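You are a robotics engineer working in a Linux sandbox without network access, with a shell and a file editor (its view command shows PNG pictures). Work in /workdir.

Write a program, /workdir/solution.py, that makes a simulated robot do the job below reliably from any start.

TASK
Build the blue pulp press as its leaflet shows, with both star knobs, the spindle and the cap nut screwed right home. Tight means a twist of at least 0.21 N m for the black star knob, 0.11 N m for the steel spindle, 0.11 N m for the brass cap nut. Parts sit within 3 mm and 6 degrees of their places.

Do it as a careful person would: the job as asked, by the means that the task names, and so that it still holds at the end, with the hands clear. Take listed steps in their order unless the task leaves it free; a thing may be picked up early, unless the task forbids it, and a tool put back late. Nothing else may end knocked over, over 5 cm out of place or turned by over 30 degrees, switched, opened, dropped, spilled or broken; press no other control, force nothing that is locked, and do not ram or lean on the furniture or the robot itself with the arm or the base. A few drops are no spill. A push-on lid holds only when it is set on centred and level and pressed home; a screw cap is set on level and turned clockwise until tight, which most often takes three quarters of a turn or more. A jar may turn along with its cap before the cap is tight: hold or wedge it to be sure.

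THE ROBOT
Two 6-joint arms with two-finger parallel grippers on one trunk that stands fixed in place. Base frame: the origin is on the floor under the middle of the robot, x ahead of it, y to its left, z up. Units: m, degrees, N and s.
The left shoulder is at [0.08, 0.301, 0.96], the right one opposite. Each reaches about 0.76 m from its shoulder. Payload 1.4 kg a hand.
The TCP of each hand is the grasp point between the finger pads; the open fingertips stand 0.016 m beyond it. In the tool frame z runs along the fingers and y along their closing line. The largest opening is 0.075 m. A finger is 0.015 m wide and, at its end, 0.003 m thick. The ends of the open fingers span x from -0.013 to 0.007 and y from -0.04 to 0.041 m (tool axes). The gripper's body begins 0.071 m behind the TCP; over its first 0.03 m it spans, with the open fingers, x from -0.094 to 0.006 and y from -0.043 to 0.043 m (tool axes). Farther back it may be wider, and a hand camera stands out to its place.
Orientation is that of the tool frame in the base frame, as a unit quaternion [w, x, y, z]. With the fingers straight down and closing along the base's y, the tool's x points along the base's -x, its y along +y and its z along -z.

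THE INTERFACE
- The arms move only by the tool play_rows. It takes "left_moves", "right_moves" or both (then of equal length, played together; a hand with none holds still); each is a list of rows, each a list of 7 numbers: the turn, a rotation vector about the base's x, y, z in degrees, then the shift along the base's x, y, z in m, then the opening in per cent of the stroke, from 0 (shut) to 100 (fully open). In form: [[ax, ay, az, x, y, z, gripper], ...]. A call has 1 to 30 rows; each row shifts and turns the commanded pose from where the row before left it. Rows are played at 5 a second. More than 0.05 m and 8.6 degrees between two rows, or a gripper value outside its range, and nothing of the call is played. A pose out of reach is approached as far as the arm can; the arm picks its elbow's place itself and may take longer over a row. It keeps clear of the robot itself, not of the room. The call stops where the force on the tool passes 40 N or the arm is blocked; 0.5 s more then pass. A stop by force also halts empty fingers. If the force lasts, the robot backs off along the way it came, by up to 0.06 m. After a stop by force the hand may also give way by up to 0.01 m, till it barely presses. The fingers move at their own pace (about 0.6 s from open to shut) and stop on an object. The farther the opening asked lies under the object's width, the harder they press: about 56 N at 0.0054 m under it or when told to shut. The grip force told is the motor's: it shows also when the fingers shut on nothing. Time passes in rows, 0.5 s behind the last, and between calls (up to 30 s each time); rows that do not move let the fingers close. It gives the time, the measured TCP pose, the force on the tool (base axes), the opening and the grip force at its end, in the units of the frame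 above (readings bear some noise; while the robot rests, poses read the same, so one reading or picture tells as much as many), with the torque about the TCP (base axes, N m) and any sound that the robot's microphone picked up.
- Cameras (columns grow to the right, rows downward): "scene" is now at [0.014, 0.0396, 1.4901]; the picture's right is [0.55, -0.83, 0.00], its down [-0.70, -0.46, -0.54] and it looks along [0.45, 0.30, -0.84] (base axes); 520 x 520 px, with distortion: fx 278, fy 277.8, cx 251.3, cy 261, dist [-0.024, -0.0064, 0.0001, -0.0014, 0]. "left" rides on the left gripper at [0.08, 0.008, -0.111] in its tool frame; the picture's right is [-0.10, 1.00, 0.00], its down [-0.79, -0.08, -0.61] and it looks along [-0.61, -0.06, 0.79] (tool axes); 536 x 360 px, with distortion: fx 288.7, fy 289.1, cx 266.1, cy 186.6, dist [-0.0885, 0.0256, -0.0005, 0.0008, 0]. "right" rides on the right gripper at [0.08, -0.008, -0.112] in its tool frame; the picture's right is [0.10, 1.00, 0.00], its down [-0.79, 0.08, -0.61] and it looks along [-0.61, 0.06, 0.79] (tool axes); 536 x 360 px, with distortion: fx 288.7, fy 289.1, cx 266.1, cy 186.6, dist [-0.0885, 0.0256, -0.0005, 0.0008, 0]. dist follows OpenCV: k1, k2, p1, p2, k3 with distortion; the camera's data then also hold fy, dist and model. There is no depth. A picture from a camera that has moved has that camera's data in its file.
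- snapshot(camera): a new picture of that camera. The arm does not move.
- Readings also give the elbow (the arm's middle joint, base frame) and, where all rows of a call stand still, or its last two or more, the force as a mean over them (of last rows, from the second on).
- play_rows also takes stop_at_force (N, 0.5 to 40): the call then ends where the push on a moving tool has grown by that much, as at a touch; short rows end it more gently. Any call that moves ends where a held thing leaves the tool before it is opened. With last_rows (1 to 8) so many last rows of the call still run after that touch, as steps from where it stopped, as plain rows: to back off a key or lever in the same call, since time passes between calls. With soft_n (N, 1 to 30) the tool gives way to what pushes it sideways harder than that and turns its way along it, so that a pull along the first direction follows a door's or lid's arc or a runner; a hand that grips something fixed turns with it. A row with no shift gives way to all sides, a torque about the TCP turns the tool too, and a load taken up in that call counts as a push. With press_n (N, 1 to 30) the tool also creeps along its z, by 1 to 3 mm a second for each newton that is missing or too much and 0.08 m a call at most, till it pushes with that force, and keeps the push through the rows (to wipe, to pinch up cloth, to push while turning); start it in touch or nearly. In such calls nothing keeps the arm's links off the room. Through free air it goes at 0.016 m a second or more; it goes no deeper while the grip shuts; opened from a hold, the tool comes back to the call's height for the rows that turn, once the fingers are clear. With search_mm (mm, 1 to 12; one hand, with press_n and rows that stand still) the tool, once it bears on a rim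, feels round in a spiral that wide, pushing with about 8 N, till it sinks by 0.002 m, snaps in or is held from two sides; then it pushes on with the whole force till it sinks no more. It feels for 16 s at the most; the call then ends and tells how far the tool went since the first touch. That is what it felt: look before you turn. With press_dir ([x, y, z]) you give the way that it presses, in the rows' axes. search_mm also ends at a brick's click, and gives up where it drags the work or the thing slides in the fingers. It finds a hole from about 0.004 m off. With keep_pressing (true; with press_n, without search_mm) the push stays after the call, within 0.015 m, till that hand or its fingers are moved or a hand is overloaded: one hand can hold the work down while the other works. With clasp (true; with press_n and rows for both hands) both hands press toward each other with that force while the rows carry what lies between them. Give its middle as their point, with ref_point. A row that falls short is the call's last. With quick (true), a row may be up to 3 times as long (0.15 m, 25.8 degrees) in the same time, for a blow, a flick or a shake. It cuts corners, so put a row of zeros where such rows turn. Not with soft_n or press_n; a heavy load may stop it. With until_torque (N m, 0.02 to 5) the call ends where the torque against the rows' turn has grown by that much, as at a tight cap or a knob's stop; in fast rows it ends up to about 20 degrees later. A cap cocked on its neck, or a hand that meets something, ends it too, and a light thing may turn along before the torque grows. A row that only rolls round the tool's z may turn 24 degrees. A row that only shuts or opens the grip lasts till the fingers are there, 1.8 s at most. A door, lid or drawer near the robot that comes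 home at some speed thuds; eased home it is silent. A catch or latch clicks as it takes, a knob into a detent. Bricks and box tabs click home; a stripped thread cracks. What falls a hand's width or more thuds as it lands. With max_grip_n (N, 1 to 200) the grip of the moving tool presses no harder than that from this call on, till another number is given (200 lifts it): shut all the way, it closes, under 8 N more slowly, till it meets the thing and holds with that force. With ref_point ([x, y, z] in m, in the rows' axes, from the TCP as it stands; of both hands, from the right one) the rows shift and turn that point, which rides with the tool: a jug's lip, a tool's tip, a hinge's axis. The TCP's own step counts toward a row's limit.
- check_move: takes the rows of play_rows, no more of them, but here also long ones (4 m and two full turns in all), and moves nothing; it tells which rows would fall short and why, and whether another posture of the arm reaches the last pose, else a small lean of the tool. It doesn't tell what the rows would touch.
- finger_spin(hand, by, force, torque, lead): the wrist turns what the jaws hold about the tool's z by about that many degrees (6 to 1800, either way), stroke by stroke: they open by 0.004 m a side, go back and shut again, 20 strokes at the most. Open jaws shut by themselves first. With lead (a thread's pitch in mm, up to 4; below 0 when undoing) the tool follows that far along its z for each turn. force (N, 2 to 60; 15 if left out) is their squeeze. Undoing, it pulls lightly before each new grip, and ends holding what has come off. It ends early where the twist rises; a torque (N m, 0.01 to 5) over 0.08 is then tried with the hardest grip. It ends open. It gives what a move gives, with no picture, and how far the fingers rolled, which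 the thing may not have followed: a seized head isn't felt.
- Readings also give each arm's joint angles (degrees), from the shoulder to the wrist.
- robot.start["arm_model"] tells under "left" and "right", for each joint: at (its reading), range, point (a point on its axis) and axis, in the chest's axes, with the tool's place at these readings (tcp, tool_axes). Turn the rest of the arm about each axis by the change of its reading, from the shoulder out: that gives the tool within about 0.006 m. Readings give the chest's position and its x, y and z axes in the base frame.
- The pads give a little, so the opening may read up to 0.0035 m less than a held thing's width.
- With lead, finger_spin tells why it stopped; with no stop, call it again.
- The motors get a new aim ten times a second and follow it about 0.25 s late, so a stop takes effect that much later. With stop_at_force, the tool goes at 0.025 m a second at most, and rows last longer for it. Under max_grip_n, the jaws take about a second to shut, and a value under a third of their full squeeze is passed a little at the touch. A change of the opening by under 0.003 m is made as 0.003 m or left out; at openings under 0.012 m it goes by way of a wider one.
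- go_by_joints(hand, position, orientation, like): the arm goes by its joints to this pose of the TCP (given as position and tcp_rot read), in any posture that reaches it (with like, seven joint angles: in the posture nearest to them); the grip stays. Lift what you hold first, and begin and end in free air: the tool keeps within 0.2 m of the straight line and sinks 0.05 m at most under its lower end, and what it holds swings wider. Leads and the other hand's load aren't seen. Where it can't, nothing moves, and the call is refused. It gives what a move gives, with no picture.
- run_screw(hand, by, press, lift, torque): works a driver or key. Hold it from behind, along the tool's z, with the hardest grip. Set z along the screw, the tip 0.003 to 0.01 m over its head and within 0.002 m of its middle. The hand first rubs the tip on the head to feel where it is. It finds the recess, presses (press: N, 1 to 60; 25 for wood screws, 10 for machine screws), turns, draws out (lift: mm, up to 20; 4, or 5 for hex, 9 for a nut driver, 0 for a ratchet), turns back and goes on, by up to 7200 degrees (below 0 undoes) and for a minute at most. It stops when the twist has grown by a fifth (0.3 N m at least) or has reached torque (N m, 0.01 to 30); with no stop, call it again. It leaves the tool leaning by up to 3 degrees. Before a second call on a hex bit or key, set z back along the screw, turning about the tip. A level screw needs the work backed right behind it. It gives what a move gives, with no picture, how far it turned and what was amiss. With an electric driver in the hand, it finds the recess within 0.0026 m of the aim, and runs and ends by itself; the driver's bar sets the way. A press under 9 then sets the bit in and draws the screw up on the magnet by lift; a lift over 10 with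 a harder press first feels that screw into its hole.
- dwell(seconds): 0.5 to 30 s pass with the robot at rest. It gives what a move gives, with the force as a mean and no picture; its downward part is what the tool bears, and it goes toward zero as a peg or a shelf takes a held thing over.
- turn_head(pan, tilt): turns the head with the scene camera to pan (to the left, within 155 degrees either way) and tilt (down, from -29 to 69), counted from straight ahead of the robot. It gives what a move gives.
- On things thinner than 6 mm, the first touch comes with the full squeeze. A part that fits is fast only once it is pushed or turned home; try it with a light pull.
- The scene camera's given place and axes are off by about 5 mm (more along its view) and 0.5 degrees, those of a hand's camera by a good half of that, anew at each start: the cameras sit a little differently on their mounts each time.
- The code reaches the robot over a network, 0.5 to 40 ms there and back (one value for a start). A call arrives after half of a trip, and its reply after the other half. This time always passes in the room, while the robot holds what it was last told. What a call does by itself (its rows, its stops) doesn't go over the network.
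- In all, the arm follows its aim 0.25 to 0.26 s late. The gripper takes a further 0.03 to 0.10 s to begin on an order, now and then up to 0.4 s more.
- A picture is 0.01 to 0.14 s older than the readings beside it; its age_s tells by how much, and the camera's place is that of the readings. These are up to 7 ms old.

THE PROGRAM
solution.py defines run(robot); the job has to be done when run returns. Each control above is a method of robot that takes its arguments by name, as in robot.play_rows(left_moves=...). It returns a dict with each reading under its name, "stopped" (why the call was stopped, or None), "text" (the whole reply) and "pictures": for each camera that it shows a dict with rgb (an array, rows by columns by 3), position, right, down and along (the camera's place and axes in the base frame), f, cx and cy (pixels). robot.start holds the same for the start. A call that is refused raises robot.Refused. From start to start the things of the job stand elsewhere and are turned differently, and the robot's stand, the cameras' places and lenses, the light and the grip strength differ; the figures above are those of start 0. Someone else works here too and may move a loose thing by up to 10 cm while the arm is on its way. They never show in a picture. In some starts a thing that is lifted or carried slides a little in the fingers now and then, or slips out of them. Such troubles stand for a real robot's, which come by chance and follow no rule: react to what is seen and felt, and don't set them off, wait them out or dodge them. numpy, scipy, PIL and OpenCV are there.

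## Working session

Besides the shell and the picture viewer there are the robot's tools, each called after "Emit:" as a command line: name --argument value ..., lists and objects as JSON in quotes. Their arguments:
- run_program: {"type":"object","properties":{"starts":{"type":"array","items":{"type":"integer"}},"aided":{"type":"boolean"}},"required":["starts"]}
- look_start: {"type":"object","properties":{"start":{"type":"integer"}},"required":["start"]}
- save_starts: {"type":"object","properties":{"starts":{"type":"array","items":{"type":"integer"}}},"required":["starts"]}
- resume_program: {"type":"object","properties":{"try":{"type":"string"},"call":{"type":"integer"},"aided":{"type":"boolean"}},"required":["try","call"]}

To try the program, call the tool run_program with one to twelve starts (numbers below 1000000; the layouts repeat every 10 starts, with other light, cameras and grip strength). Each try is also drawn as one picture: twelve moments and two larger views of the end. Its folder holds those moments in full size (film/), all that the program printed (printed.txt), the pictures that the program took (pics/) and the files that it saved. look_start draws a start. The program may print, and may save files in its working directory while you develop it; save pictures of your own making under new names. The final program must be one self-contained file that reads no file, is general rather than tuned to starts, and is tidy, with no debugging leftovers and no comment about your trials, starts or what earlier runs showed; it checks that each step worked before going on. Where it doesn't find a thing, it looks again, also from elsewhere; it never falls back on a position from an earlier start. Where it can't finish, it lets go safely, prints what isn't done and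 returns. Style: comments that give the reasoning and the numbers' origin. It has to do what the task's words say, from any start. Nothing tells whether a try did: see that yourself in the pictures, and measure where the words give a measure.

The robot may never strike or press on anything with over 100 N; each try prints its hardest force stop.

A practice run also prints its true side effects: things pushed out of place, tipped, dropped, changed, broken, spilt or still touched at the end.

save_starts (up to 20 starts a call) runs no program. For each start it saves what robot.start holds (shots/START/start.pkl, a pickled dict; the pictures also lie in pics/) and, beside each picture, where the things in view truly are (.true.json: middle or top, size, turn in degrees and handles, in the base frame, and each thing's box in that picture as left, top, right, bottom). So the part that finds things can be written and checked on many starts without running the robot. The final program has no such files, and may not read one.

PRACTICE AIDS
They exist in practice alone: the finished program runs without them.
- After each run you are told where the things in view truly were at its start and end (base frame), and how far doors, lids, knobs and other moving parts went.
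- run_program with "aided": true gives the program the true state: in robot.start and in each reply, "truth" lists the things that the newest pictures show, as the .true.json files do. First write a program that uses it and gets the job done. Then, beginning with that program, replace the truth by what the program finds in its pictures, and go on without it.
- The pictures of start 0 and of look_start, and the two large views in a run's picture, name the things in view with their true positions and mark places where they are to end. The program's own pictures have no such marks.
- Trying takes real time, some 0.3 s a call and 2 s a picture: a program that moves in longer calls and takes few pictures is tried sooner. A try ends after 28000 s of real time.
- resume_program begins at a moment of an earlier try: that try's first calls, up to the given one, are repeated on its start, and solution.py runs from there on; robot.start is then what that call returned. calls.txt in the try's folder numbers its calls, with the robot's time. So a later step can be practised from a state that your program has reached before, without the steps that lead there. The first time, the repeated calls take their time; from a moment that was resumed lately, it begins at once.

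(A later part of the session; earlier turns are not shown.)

Emit:
run_program --starts '[180,181,182,183,184,185,186,187,188,189]'

```text
start 180: the program ran to its end; ended at 2463 s after 1360 calls; force stops 0; side effects: none; picture: runs/036_start180/film.png
truly, at the start (base frame, m): white drip cup middle [0.15, 0.497, 0.756], turned 153.0 degrees; steel juice dish middle [0.208, 0.415, 0.751], turned -49.0 degrees; white drain disc middle [0.268, 0.284, 0.747], turned -45.0 degrees; steel press basket middle [0.422, 0.522, 0.77], turned -129.0 degrees; wooden ram middle [0.294, 0.58, 0.77], turned 126.0 degrees; steel pillar middle [0.435, 0.216, 0.78], turned 61.0 degrees; steel pillar middle [0.475, 0.473, 0.78], turned -34.0 degrees; blue yoke middle [0.39, 0.174, 0.751], turned 125.0 degrees; red hand wheel middle [0.521, 0.064, 0.752], turned -29.0 degrees; black star knob middle [0.639, 0.194, 0.75], turned 64.0 degrees; black star knob middle [0.547, 0.185, 0.75], turned -79.0 degrees; steel spindle middle [0.571, 0.36, 0.755], turned 88.0 degrees; brass cap nut middle [0.647, 0.305, 0.75], turned 17.0 degrees; blue press base middle [0.389, 0.361, 0.828], turned -45.0 degrees; wooden parts holder middle [0.52, 0.265, 0.763], turned -45.0 degrees; pink bottle middle [0.153, 0.662, 0.78], turned -30.0 degrees
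truly, at the end (base frame, m): white drip cup middle [0.352, 0.324, 0.768], turned 47.0 degrees; steel juice dish middle [0.399, 0.372, 0.803], turned -48.0 degrees; steel press basket middle [0.409, 0.382, 0.826], turned -173.0 degrees; wooden ram middle [0.41, 0.382, 0.84], turned 105.0 degrees; steel pillar middle [0.463, 0.329, 0.842], turned 77.0 degrees; steel pillar middle [0.357, 0.435, 0.842], turned 4.0 degrees; blue yoke middle [0.41, 0.382, 0.893], turned 134.0 degrees; red hand wheel middle [0.41, 0.382, 0.936], turned 10.0 degrees; black star knob middle [0.463, 0.329, 0.91], turned 10.0 degrees; black star knob middle [0.357, 0.435, 0.91], turned -122.0 degrees; steel spindle middle [0.41, 0.382, 0.915], turned -137.0 degrees; brass cap nut middle [0.41, 0.382, 0.958], turned -12.0 degrees
The basket is not where it was; trying again
The press is built.

start 181: the program ran to its end; ended at 2500 s after 1255 calls; force stops 0; side effects: none; picture: runs/036_start181/film.png
truly, at the start (base frame, m): white drip cup middle [0.524, 0.176, 0.756], turned -126.0 degrees; steel juice dish middle [0.348, 0.139, 0.751], turned -38.0 degrees; white drain disc middle [0.341, -0.029, 0.747], turned -80.0 degrees; steel press basket middle [0.488, 0.05, 0.77], turned -118.0 degrees; wooden ram middle [0.61, 0.119, 0.77], turned 91.0 degrees; steel pillar middle [0.632, -0.111, 0.78], turned 50.0 degrees; blue yoke middle [0.32, -0.203, 0.751], turned 100.0 degrees; red hand wheel middle [0.376, -0.469, 0.752], turned -169.0 degrees; black star knob middle [0.388, -0.346, 0.75], turned -22.0 degrees; steel spindle middle [0.615, -0.276, 0.755], turned 53.0 degrees; brass cap nut middle [0.52, -0.344, 0.75], turned -54.0 degrees; green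 bottle middle [0.346, 0.324, 0.78], turned -110.0 degrees; purple bottle middle [0.418, 0.324, 0.78], turned -96.0 degrees; orange bottle middle [0.382, 0.26, 0.78], turned -103.0 degrees; brown carton back bottom flap middle [0.364, 0.48, 0.751], turned to 0.0 degrees (shut 90.0, open 0.0); yellow bottle middle [0.454, 0.26, 0.78], turned -89.0 degrees
truly, at the end (base frame, m): white drip cup middle [0.427, -0.119, 0.768], turned -164.0 degrees; steel juice dish middle [0.495, -0.12, 0.803], turned -90.0 degrees; steel press basket middle [0.51, -0.121, 0.826], turned -81.0 degrees; wooden ram middle [0.51, -0.121, 0.84], turned 61.0 degrees; steel pillar middle [0.509, -0.045, 0.842], turned 13.0 degrees; steel pillar middle [0.509, -0.195, 0.842], turned -1.0 degrees; blue yoke middle [0.51, -0.12, 0.893], turned 90.0 degrees; red hand wheel middle [0.51, -0.121, 0.936], turned -60.0 degrees; black star knob middle [0.51, -0.045, 0.91], turned 67.0 degrees; black star knob middle [0.51, -0.195, 0.91], turned -67.0 degrees; steel spindle middle [0.51, -0.12, 0.915], turned 164.0 degrees; brass cap nut middle [0.51, -0.12, 0.958], turned 0.0 degrees; green bottle middle [0.346, 0.324, 0.78], turned -110.0 degrees; orange bottle middle [0.382, 0.26, 0.78], turned -103.0 degrees; purple bottle middle [0.418, 0.324, 0.78], turned -96.0 degrees; yellow bottle middle [0.454, 0.26, 0.78], turned -89.0 degrees
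truly, parts that move: brown carton back bottom flap turns from 90 (shut) to 0 (open) degrees: 0 at the start, 0 to 0 on the way, 0 at the end
The press is built.

start 182: the program ran to its end; ended at 2629 s after 1345 calls; force stops 0; side effects: none; picture: runs/036_start182/film.png
truly, at the start (base frame, m): white drip cup middle [0.532, 0.23, 0.756], turned 104.0 degrees; steel juice dish middle [0.408, 0.15, 0.751], turned -176.0 degrees; white drain disc middle [0.369, -0.002, 0.747], turned 88.0 degrees; steel press basket middle [0.513, 0.135, 0.77], turned -82.0 degrees; wooden ram middle [0.627, 0.131, 0.77], turned 153.0 degrees; steel pillar middle [0.533, -0.422, 0.78], turned -94.0 degrees; steel pillar middle [0.614, -0.318, 0.78], turned -168.0 degrees; blue yoke middle [0.395, -0.187, 0.751], turned -83.0 degrees; red hand wheel middle [0.423, -0.383, 0.752], turned 37.0 degrees; black star knob middle [0.476, -0.293, 0.75], turned 96.0 degrees; black star knob middle [0.537, -0.294, 0.75], turned -72.0 degrees; steel spindle middle [0.74, -0.087, 0.754], turned 140.0 degrees; brass cap nut middle [0.61, -0.364, 0.75], turned 51.0 degrees; orange bottle middle [0.432, 0.31, 0.78], turned -103.0 degrees; wooden parts holder middle [0.555, -0.23, 0.763], turned -90.0 degrees; yellow bottle middle [0.504, 0.31, 0.78], turned -89.0 degrees
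truly, at the end (base frame, m): white drip cup middle [0.479, -0.071, 0.768], turned 60.0 degrees; steel juice dish middle [0.546, -0.07, 0.803], turned -89.0 degrees; white drain disc middle [0.567, -0.066, 0.81], turned 27.0 degrees; steel press basket middle [0.513, 0.135, 0.77], turned -82.0 degrees; wooden ram middle [0.627, 0.131, 0.77], turned 153.0 degrees; steel pillar middle [0.534, -0.42, 0.78], turned -95.0 degrees; steel pillar middle [0.614, -0.318, 0.78], turned -168.0 degrees; blue yoke middle [0.395, -0.187, 0.751], turned -83.0 degrees; red hand wheel middle [0.423, -0.383, 0.752], turned 37.0 degrees; black star knob middle [0.476, -0.293, 0.75], turned 96.0 degrees; black star knob middle [0.537, -0.294, 0.75], turned -72.0 degrees; steel spindle middle [0.639, -0.176, 0.754], turned 174.0 degrees; brass cap nut middle [0.61, -0.364, 0.75], turned 51.0 degrees; green bottle middle [0.396, 0.374, 0.78], turned -110.0 degrees; orange bottle middle [0.432, 0.31, 0.78], turned -103.0 degrees
The disc is not seen in its place; trying again
The disc is nowhere to be seen; trying again
The disc is nowhere to be seen; trying again
The disc is nowhere to be seen; trying again
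The disc is nowhere to be seen; trying again
The disc is nowhere to be seen; trying again
The disc is nowhere to be seen; trying again
The disc is nowhere to be seen; trying again
The disc is nowhere to be seen; trying again
The disc is nowhere to be seen; trying again
The disc is nowhere to be seen; trying again
The disc is nowhere to be seen; trying again
Gave up: the disc is nowhere to be seen
Not done: disc, basket, ram, pillar, pillar, yoke, knob, knob, spindle, wheel, nut

start 183: the program ran to its end; ended at 2600 s after 1381 calls; force stops 0; side effects: none; picture: runs/036_start183/film.png
truly, at the start (base frame, m): white drip cup middle [0.509, 0.188, 0.756], turned -80.0 degrees; steel juice dish middle [0.394, 0.116, 0.751], turned -161.0 degrees; white drain disc middle [0.34, -0.103, 0.747], turned -6.0 degrees; steel press basket middle [0.524, 0.086, 0.77], turned -90.0 degrees; wooden ram middle [0.626, 0.243, 0.77], turned -139.0 degrees; steel pillar middle [0.349, -0.176, 0.78], turned -95.0 degrees; steel pillar middle [0.61, -0.304, 0.78], turned 170.0 degrees; blue yoke middle [0.353, -0.386, 0.751], turned -87.0 degrees; red hand wheel middle [0.661, -0.38, 0.752], turned -15.0 degrees; black star knob middle [0.412, -0.342, 0.75], turned -84.0 degrees; black star knob middle [0.497, -0.388, 0.75], turned -163.0 degrees; steel spindle middle [0.522, -0.238, 0.762], turned 27.0 degrees; brass cap nut middle [0.48, -0.458, 0.75], turned -127.0 degrees; green bottle middle [0.346, 0.374, 0.78], turned -110.0 degrees; orange bottle middle [0.382, 0.31, 0.78], turned -103.0 degrees; purple bottle middle [0.418, 0.374, 0.78], turned -96.0 degrees
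truly, at the end (base frame, m): white drip cup middle [0.428, -0.069, 0.768], turned -80.0 degrees; steel juice dish middle [0.495, -0.07, 0.803], turned -91.0 degrees; steel press basket middle [0.51, -0.071, 0.826], turned -30.0 degrees; wooden ram middle [0.51, -0.07, 0.84], turned 159.0 degrees; steel pillar middle [0.511, 0.005, 0.842], turned -43.0 degrees; steel pillar middle [0.51, -0.145, 0.842], turned -176.0 degrees; blue yoke middle [0.51, -0.07, 0.893], turned 90.0 degrees; red hand wheel middle [0.511, -0.07, 0.936], turned 13.0 degrees; black star knob middle [0.51, 0.005, 0.91], turned 24.0 degrees; black star knob middle [0.51, -0.145, 0.91], turned -50.0 degrees; steel spindle middle [0.51, -0.07, 0.915], turned 88.0 degrees; brass cap nut middle [0.51, -0.07, 0.958], turned -29.0 degrees; green bottle middle [0.346, 0.374, 0.78], turned -110.0 degrees; orange bottle middle [0.382, 0.31, 0.78], turned -103.0 degrees; purple bottle middle [0.418, 0.374, 0.78], turned -96.0 degrees; yellow bottle middle [0.454, 0.31, 0.78], turned -89.0 degrees
The dish is not where it was; trying again
The fingers have caught on the press; trying again
The press is built.

start 184: the program ran to its end; ended at 2503 s after 1374 calls; force stops 0; side effects: none; picture: runs/036_start184/film.png
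truly, at the start (base frame, m): white drip cup middle [0.674, 0.211, 0.756], turned 176.0 degrees; steel juice dish middle [0.354, 0.253, 0.751], turned -7.0 degrees; white drain disc middle [0.393, 0.135, 0.747], turned -108.0 degrees; steel press basket middle [0.499, 0.167, 0.77], turned -115.0 degrees; wooden ram middle [0.623, 0.124, 0.77], turned -59.0 degrees; steel pillar middle [0.375, -0.267, 0.78], turned -172.0 degrees; steel pillar middle [0.54, -0.283, 0.78], turned 89.0 degrees; blue yoke middle [0.353, -0.122, 0.751], turned -93.0 degrees; red hand wheel middle [0.378, -0.354, 0.752], turned 112.0 degrees; black star knob middle [0.467, -0.241, 0.75], turned -179.0 degrees; black star knob middle [0.573, -0.385, 0.75], turned -144.0 degrees; steel spindle middle [0.628, -0.234, 0.755], turned 86.0 degrees; brass cap nut middle [0.634, -0.331, 0.75], turned -14.0 degrees; green bottle middle [0.346, 0.424, 0.78], turned -110.0 degrees; orange bottle middle [0.382, 0.36, 0.78], turned -103.0 degrees; purple bottle middle [0.418, 0.424, 0.78], turned -96.0 degrees
truly, at the end (base frame, m): white drip cup middle [0.428, -0.019, 0.768], turned -153.0 degrees; steel juice dish middle [0.496, -0.02, 0.803], turned -90.0 degrees; steel press basket middle [0.51, -0.019, 0.826], turned -85.0 degrees; wooden ram middle [0.51, -0.02, 0.84], turned -59.0 degrees; steel pillar middle [0.509, 0.055, 0.842], turned -98.0 degrees; steel pillar middle [0.509, -0.095, 0.842], turned 114.0 degrees; blue yoke middle [0.509, -0.02, 0.893], turned -90.0 degrees; red hand wheel middle [0.509, -0.02, 0.936], turned -158.0 degrees; black star knob middle [0.51, 0.055, 0.91], turned 170.0 degrees; black star knob middle [0.51, -0.095, 0.91], turned -64.0 degrees; steel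 spindle middle [0.509, -0.02, 0.915], turned 92.0 degrees; brass cap nut middle [0.509, -0.02, 0.958], turned 38.0 degrees; green bottle middle [0.346, 0.424, 0.78], turned -110.0 degrees; orange bottle middle [0.382, 0.36, 0.78], turned -103.0 degrees; purple bottle middle [0.418, 0.424, 0.78], turned -96.0 degrees; yellow bottle middle [0.454, 0.36, 0.78], turned -89.0 degrees
The right arm stopped in row 8 (right hand): the held thing left the tool; the commanded pose is now the measured one; trying again
The right arm stopped in row 7 (right hand): the held thing left the tool; the commanded pose is now the measured one; trying again
The press is built.

start 185: the program ran to its end; ended at 2518 s after 1336 calls; force stops 0; side effects: none; picture: runs/036_start185/film.png
truly, at the start (base frame, m): white drip cup middle [0.451, 0.283, 0.756], turned 4.0 degrees; steel juice dish middle [0.402, 0.171, 0.751], turned 62.0 degrees; white drain disc middle [0.33, 0.027, 0.747], turned -89.0 degrees; steel press basket middle [0.582, 0.152, 0.77], turned -3.0 degrees; wooden ram middle [0.608, 0.273, 0.77], turned -44.0 degrees; steel pillar middle [0.402, -0.148, 0.78], turned -43.0 degrees; steel pillar middle [0.627, -0.054, 0.78], turned -95.0 degrees; blue yoke middle [0.335, -0.122, 0.751], turned -83.0 degrees; red hand wheel middle [0.369, -0.343, 0.752], turned -61.0 degrees; black star knob middle [0.458, -0.258, 0.75], turned 3.0 degrees; black star knob middle [0.53, -0.29, 0.75], turned 30.0 degrees; steel spindle middle [0.63, -0.213, 0.755], turned -85.0 degrees; brass cap nut middle [0.538, -0.375, 0.75], turned 37.0 degrees; green bottle middle [0.346, 0.424, 0.78], turned -110.0 degrees; orange bottle middle [0.382, 0.36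, 0.78], turned -103.0 degrees; purple bottle middle [0.418, 0.424, 0.78], turned -96.0 degrees
truly, at the end (base frame, m): white drip cup middle [0.428, -0.019, 0.768], turned -20.0 degrees; steel juice dish middle [0.496, -0.02, 0.803], turned -90.0 degrees; steel press basket middle [0.51, -0.02, 0.826], turned 28.0 degrees; wooden ram middle [0.511, -0.021, 0.84], turned -110.0 degrees; steel pillar middle [0.51, -0.095, 0.842], turned 10.0 degrees; steel pillar middle [0.51, 0.055, 0.842], turned -96.0 degrees; blue yoke middle [0.509, -0.02, 0.893], turned -90.0 degrees; red hand wheel middle [0.51, -0.021, 0.936], turned 22.0 degrees; black star knob middle [0.51, 0.055, 0.91], turned 91.0 degrees; black star knob middle [0.51, -0.095, 0.91], turned 135.0 degrees; steel spindle middle [0.509, -0.02, 0.915], turned -143.0 degrees; brass cap nut middle [0.509, -0.02, 0.958], turned 140.0 degrees; green bottle middle [0.346, 0.424, 0.78], turned -110.0 degrees; orange bottle middle [0.382, 0.36, 0.78], turned -103.0 degrees; purple bottle middle [0.418, 0.424, 0.78], turned -96.0 degrees; yellow bottle middle [0.454, 0.36, 0.78], turned -89.0 degrees
The ram is not where it was; trying again
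The fingers missed the spindle; trying again
The fingers don't get round the spindle; trying again
The press is built.

start 186: the program ran to its end; ended at 2621 s after 1398 calls; force stops 0; side effects: none; picture: runs/036_start186/film.png
truly, at the start (base frame, m): white drip cup middle [0.401, 0.273, 0.756], turned -165.0 degrees; steel juice dish middle [0.397, 0.395, 0.751], turned 168.0 degrees; white drain disc middle [0.327, 0.187, 0.747], turned -89.0 degrees; steel press basket middle [0.511, 0.287, 0.77], turned -93.0 degrees; wooden ram middle [0.535, 0.427, 0.77], turned -176.0 degrees; steel pillar middle [0.647, 0.128, 0.78], turned -80.0 degrees; steel pillar middle [0.346, -0.144, 0.78], turned -25.0 degrees; blue yoke middle [0.346, 0.008, 0.751], turned -92.0 degrees; red hand wheel middle [0.6, -0.221, 0.752], turned -80.0 degrees; black star knob middle [0.403, -0.233, 0.75], turned 136.0 degrees; black star knob middle [0.566, -0.134, 0.75], turned -120.0 degrees; steel spindle middle [0.635, -0.06, 0.755], turned 172.0 degrees; brass cap nut middle [0.642, -0.129, 0.75], turned 169.0 degrees; wooden parts holder middle [0.463, -0.041, 0.763], turned -81.0 degrees; blue press base middle [0.481, 0.13, 0.828], turned -90.0 degrees; orange bottle middle [0.382, 0.51, 0.78], turned -103.0 degrees
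truly, at the end (base frame, m): white drip cup middle [0.427, 0.131, 0.768], turned -103.0 degrees; steel juice dish middle [0.495, 0.13, 0.803], turned -90.0 degrees; steel press basket middle [0.51, 0.131, 0.826], turned -104.0 degrees; wooden ram middle [0.511, 0.132, 0.84], turned 123.0 degrees; steel pillar middle [0.51, 0.205, 0.842], turned -72.0 degrees; steel pillar middle [0.509, 0.055, 0.842], turned 39.0 degrees; blue yoke middle [0.51, 0.131, 0.893], turned -90.0 degrees; red hand wheel middle [0.51, 0.131, 0.936], turned -10.0 degrees; black star knob middle [0.51, 0.055, 0.91], turned 104.0 degrees; black star knob middle [0.51, 0.205, 0.91], turned -159.0 degrees; steel spindle middle [0.51, 0.131, 0.915], turned -114.0 degrees; brass cap nut middle [0.51, 0.131, 0.958], turned 49.0 degrees
The left arm stopped in row 16 (left hand): the held thing left the tool; the commanded pose is now the measured one; trying again
The fingers don't get round the knob; trying again
The fingers missed the spindle; trying again
The left arm stopped in row 6 (left hand): the held thing left the tool; the commanded pose is now the measured one; trying again
The press is built.

start 187: the program ran to its end; ended at 2837 s after 1539 calls; force stops 0; side effects: none; picture: runs/036_start187/film.png
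truly, at the start (base frame, m): steel juice dish middle [0.338, 0.242, 0.751], turned -132.0 degrees; white drain disc middle [0.345, 0.086, 0.747], turned -115.0 degrees; steel press basket middle [0.476, 0.185, 0.77], turned -167.0 degrees; wooden ram middle [0.512, 0.308, 0.77], turned 81.0 degrees; steel pillar middle [0.503, -0.17, 0.78], turned 39.0 degrees; steel pillar middle [0.597, 0.052, 0.78], turned -100.0 degrees; blue yoke middle [0.329, -0.063, 0.751], turned -91.0 degrees; red hand wheel middle [0.364, -0.28, 0.752], turned -97.0 degrees; black star knob middle [0.468, -0.343, 0.75], turned -132.0 degrees; black star knob middle [0.488, -0.278, 0.75], turned -18.0 degrees; steel spindle middle [0.608, -0.123, 0.755], turned -104.0 degrees; brass cap nut middle [0.485, -0.216, 0.75], turned 117.0 degrees; wooden parts holder middle [0.505, -0.13, 0.763], turned -90.0 degrees; blue press base middle [0.481, 0.03, 0.828], turned -90.0 degrees; orange bottle middle [0.382, 0.41, 0.78], turned -103.0 degrees
truly, at the end (base frame, m): white drip cup middle [0.427, 0.03, 0.768], turned 127.0 degrees; steel juice dish middle [0.495, 0.03, 0.803], turned -90.0 degrees; steel press basket middle [0.509, 0.03, 0.826], turned -137.0 degrees; wooden ram middle [0.511, 0.029, 0.84], turned 28.0 degrees; steel pillar middle [0.51, -0.045, 0.842], turned 106.0 degrees; steel pillar middle [0.51, 0.105, 0.842], turned -92.0 degrees; blue yoke middle [0.51, 0.03, 0.893], turned -90.0 degrees; red hand wheel middle [0.51, 0.029, 0.936], turned -18.0 degrees; black star knob middle [0.51, -0.045, 0.91], turned -25.0 degrees; black star knob middle [0.51, 0.105, 0.91], turned 49.0 degrees; steel spindle middle [0.51, 0.03, 0.915], turned -178.0 degrees; brass cap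 nut middle [0.51, 0.03, 0.958], turned 178.0 degrees; orange bottle middle [0.382, 0.41, 0.78], turned -103.0 degrees; green bottle middle [0.346, 0.474, 0.78], turned -110.0 degrees
The spindle is not where it was; trying again
The right arm stopped in row 5 (right hand): the held thing left the tool; the commanded pose is now the measured one; trying again
The left arm was hindered; trying again
The fingers don't get round the spindle; trying again
The press is built.

start 188: the program ran to its end; ended at 2800 s after 1508 calls; force stops 0; side effects: none; picture: runs/036_start188/film.png
truly, at the start (base frame, m): white drip cup middle [0.582, 0.022, 0.756], turned 13.0 degrees; steel juice dish middle [0.399, 0.115, 0.751], turned 80.0 degrees; white drain disc middle [0.388, 0.001, 0.747], turned -82.0 degrees; steel press basket middle [0.538, 0.128, 0.77], turned 45.0 degrees; wooden ram middle [0.691, 0.187, 0.77], turned -34.0 degrees; steel pillar middle [0.418, -0.176, 0.78], turned -103.0 degrees; steel pillar middle [0.355, -0.125, 0.78], turned 2.0 degrees; blue yoke middle [0.358, -0.315, 0.751], turned 83.0 degrees; red hand wheel middle [0.464, -0.47, 0.752], turned -127.0 degrees; black star knob middle [0.483, -0.368, 0.75], turned -20.0 degrees; black star knob middle [0.447, -0.289, 0.75], turned 84.0 degrees; steel spindle middle [0.661, -0.271, 0.755], turned -5.0 degrees; brass cap nut middle [0.62, -0.405, 0.75], turned -128.0 degrees; green bottle middle [0.396, 0.324, 0.78], turned -110.0 degrees; brown carton back bottom flap middle [0.414, 0.48, 0.751], turned to 0.0 degrees (shut 90.0, open 0.0); purple bottle middle [0.468, 0.324, 0.78], turned -96.0 degrees
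truly, at the end (base frame, m): white drip cup middle [0.477, -0.119, 0.768], turned 13.0 degrees; steel juice dish middle [0.546, -0.12, 0.803], turned -90.0 degrees; steel press basket middle [0.56, -0.121, 0.826], turned -8.0 degrees; wooden ram middle [0.559, -0.12, 0.84], turned -79.0 degrees; steel pillar middle [0.56, -0.195, 0.842], turned -66.0 degrees; steel pillar middle [0.56, -0.045, 0.842], turned 46.0 degrees; blue yoke middle [0.561, -0.12, 0.893], turned 90.0 degrees; red hand wheel middle [0.561, -0.119, 0.936], turned -33.0 degrees; black star knob middle [0.56, -0.195, 0.91], turned 88.0 degrees; black star knob middle [0.56, -0.045, 0.91], turned 179.0 degrees; steel spindle middle [0.561, -0.12, 0.915], turned -143.0 degrees; brass cap nut middle [0.561, -0.12, 0.958], turned -94.0 degrees; green bottle middle [0.396, 0.324, 0.78], turned -110.0 degrees; orange bottle middle [0.432, 0.26, 0.78], turned -103.0 degrees; purple bottle middle [0.468, 0.324, 0.78], turned -96.0 degrees
truly, parts that move: brown carton back bottom flap turns from 90 (shut) to 0 (open) degrees: 0 at the start, 0 to 0 on the way, 0 at the end
The spindle is not where it was; trying again
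The press is built.

start 189: the program ran to its end; ended at 2790 s after 1533 calls; force stops 0; side effects: none; picture: runs/036_start189/film.png
truly, at the start (base frame, m): white drip cup middle [0.505, 0.437, 0.756], turned -136.0 degrees; steel juice dish middle [0.265, 0.357, 0.751], turned -67.0 degrees; white drain disc middle [0.307, 0.243, 0.747], turned -42.0 degrees; steel press basket middle [0.378, 0.435, 0.77], turned -45.0 degrees; wooden ram middle [0.34, 0.568, 0.77], turned -36.0 degrees; steel pillar middle [0.444, 0.048, 0.78], turned 75.0 degrees; steel pillar middle [0.328, 0.172, 0.78], turned -39.0 degrees; blue yoke middle [0.443, 0.13, 0.751], turned -41.0 degrees; red hand wheel middle [0.783, 0.227, 0.752], turned -94.0 degrees; black star knob middle [0.688, 0.064, 0.75], turned 40.0 degrees; black star knob middle [0.658, 0.298, 0.75], turned -43.0 degrees; steel spindle middle [0.551, 0.193, 0.754], turned -105.0 degrees; brass cap nut middle [0.617, 0.108, 0.75], turned -79.0 degrees; blue press base middle [0.46, 0.29, 0.828], turned -45.0 degrees; purple bottle middle [0.102, 0.56, 0.78], turned -51.0 degrees; green bottle middle [0.051, 0.509, 0.78], turned -65.0 degrees
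truly, at the end (base frame, m): white drip cup middle [0.423, 0.253, 0.768], turned -128.0 degrees; steel juice dish middle [0.471, 0.301, 0.803], turned -46.0 degrees; steel press basket middle [0.481, 0.311, 0.826], turned -52.0 degrees; wooden ram middle [0.482, 0.312, 0.84], turned -58.0 degrees; steel pillar middle [0.534, 0.258, 0.842], turned 121.0 degrees; steel pillar middle [0.427, 0.364, 0.842], turned -5.0 degrees; blue yoke middle [0.48, 0.311, 0.893], turned -45.0 degrees; red hand wheel middle [0.479, 0.311, 0.936], turned -116.0 degrees; black star knob middle [0.534, 0.258, 0.91], turned 4.0 degrees; black star knob middle [0.428, 0.364, 0.91], turned -55.0 degrees; steel spindle middle [0.48, 0.311, 0.915], turned -137.0 degrees; brass cap nut middle [0.48, 0.311, 0.958], turned -82.0 degrees; orange bottle middle [0.122, 0.489, 0.78], turned -58.0 degrees
The cup is not where it was; trying again
The press is built.
```

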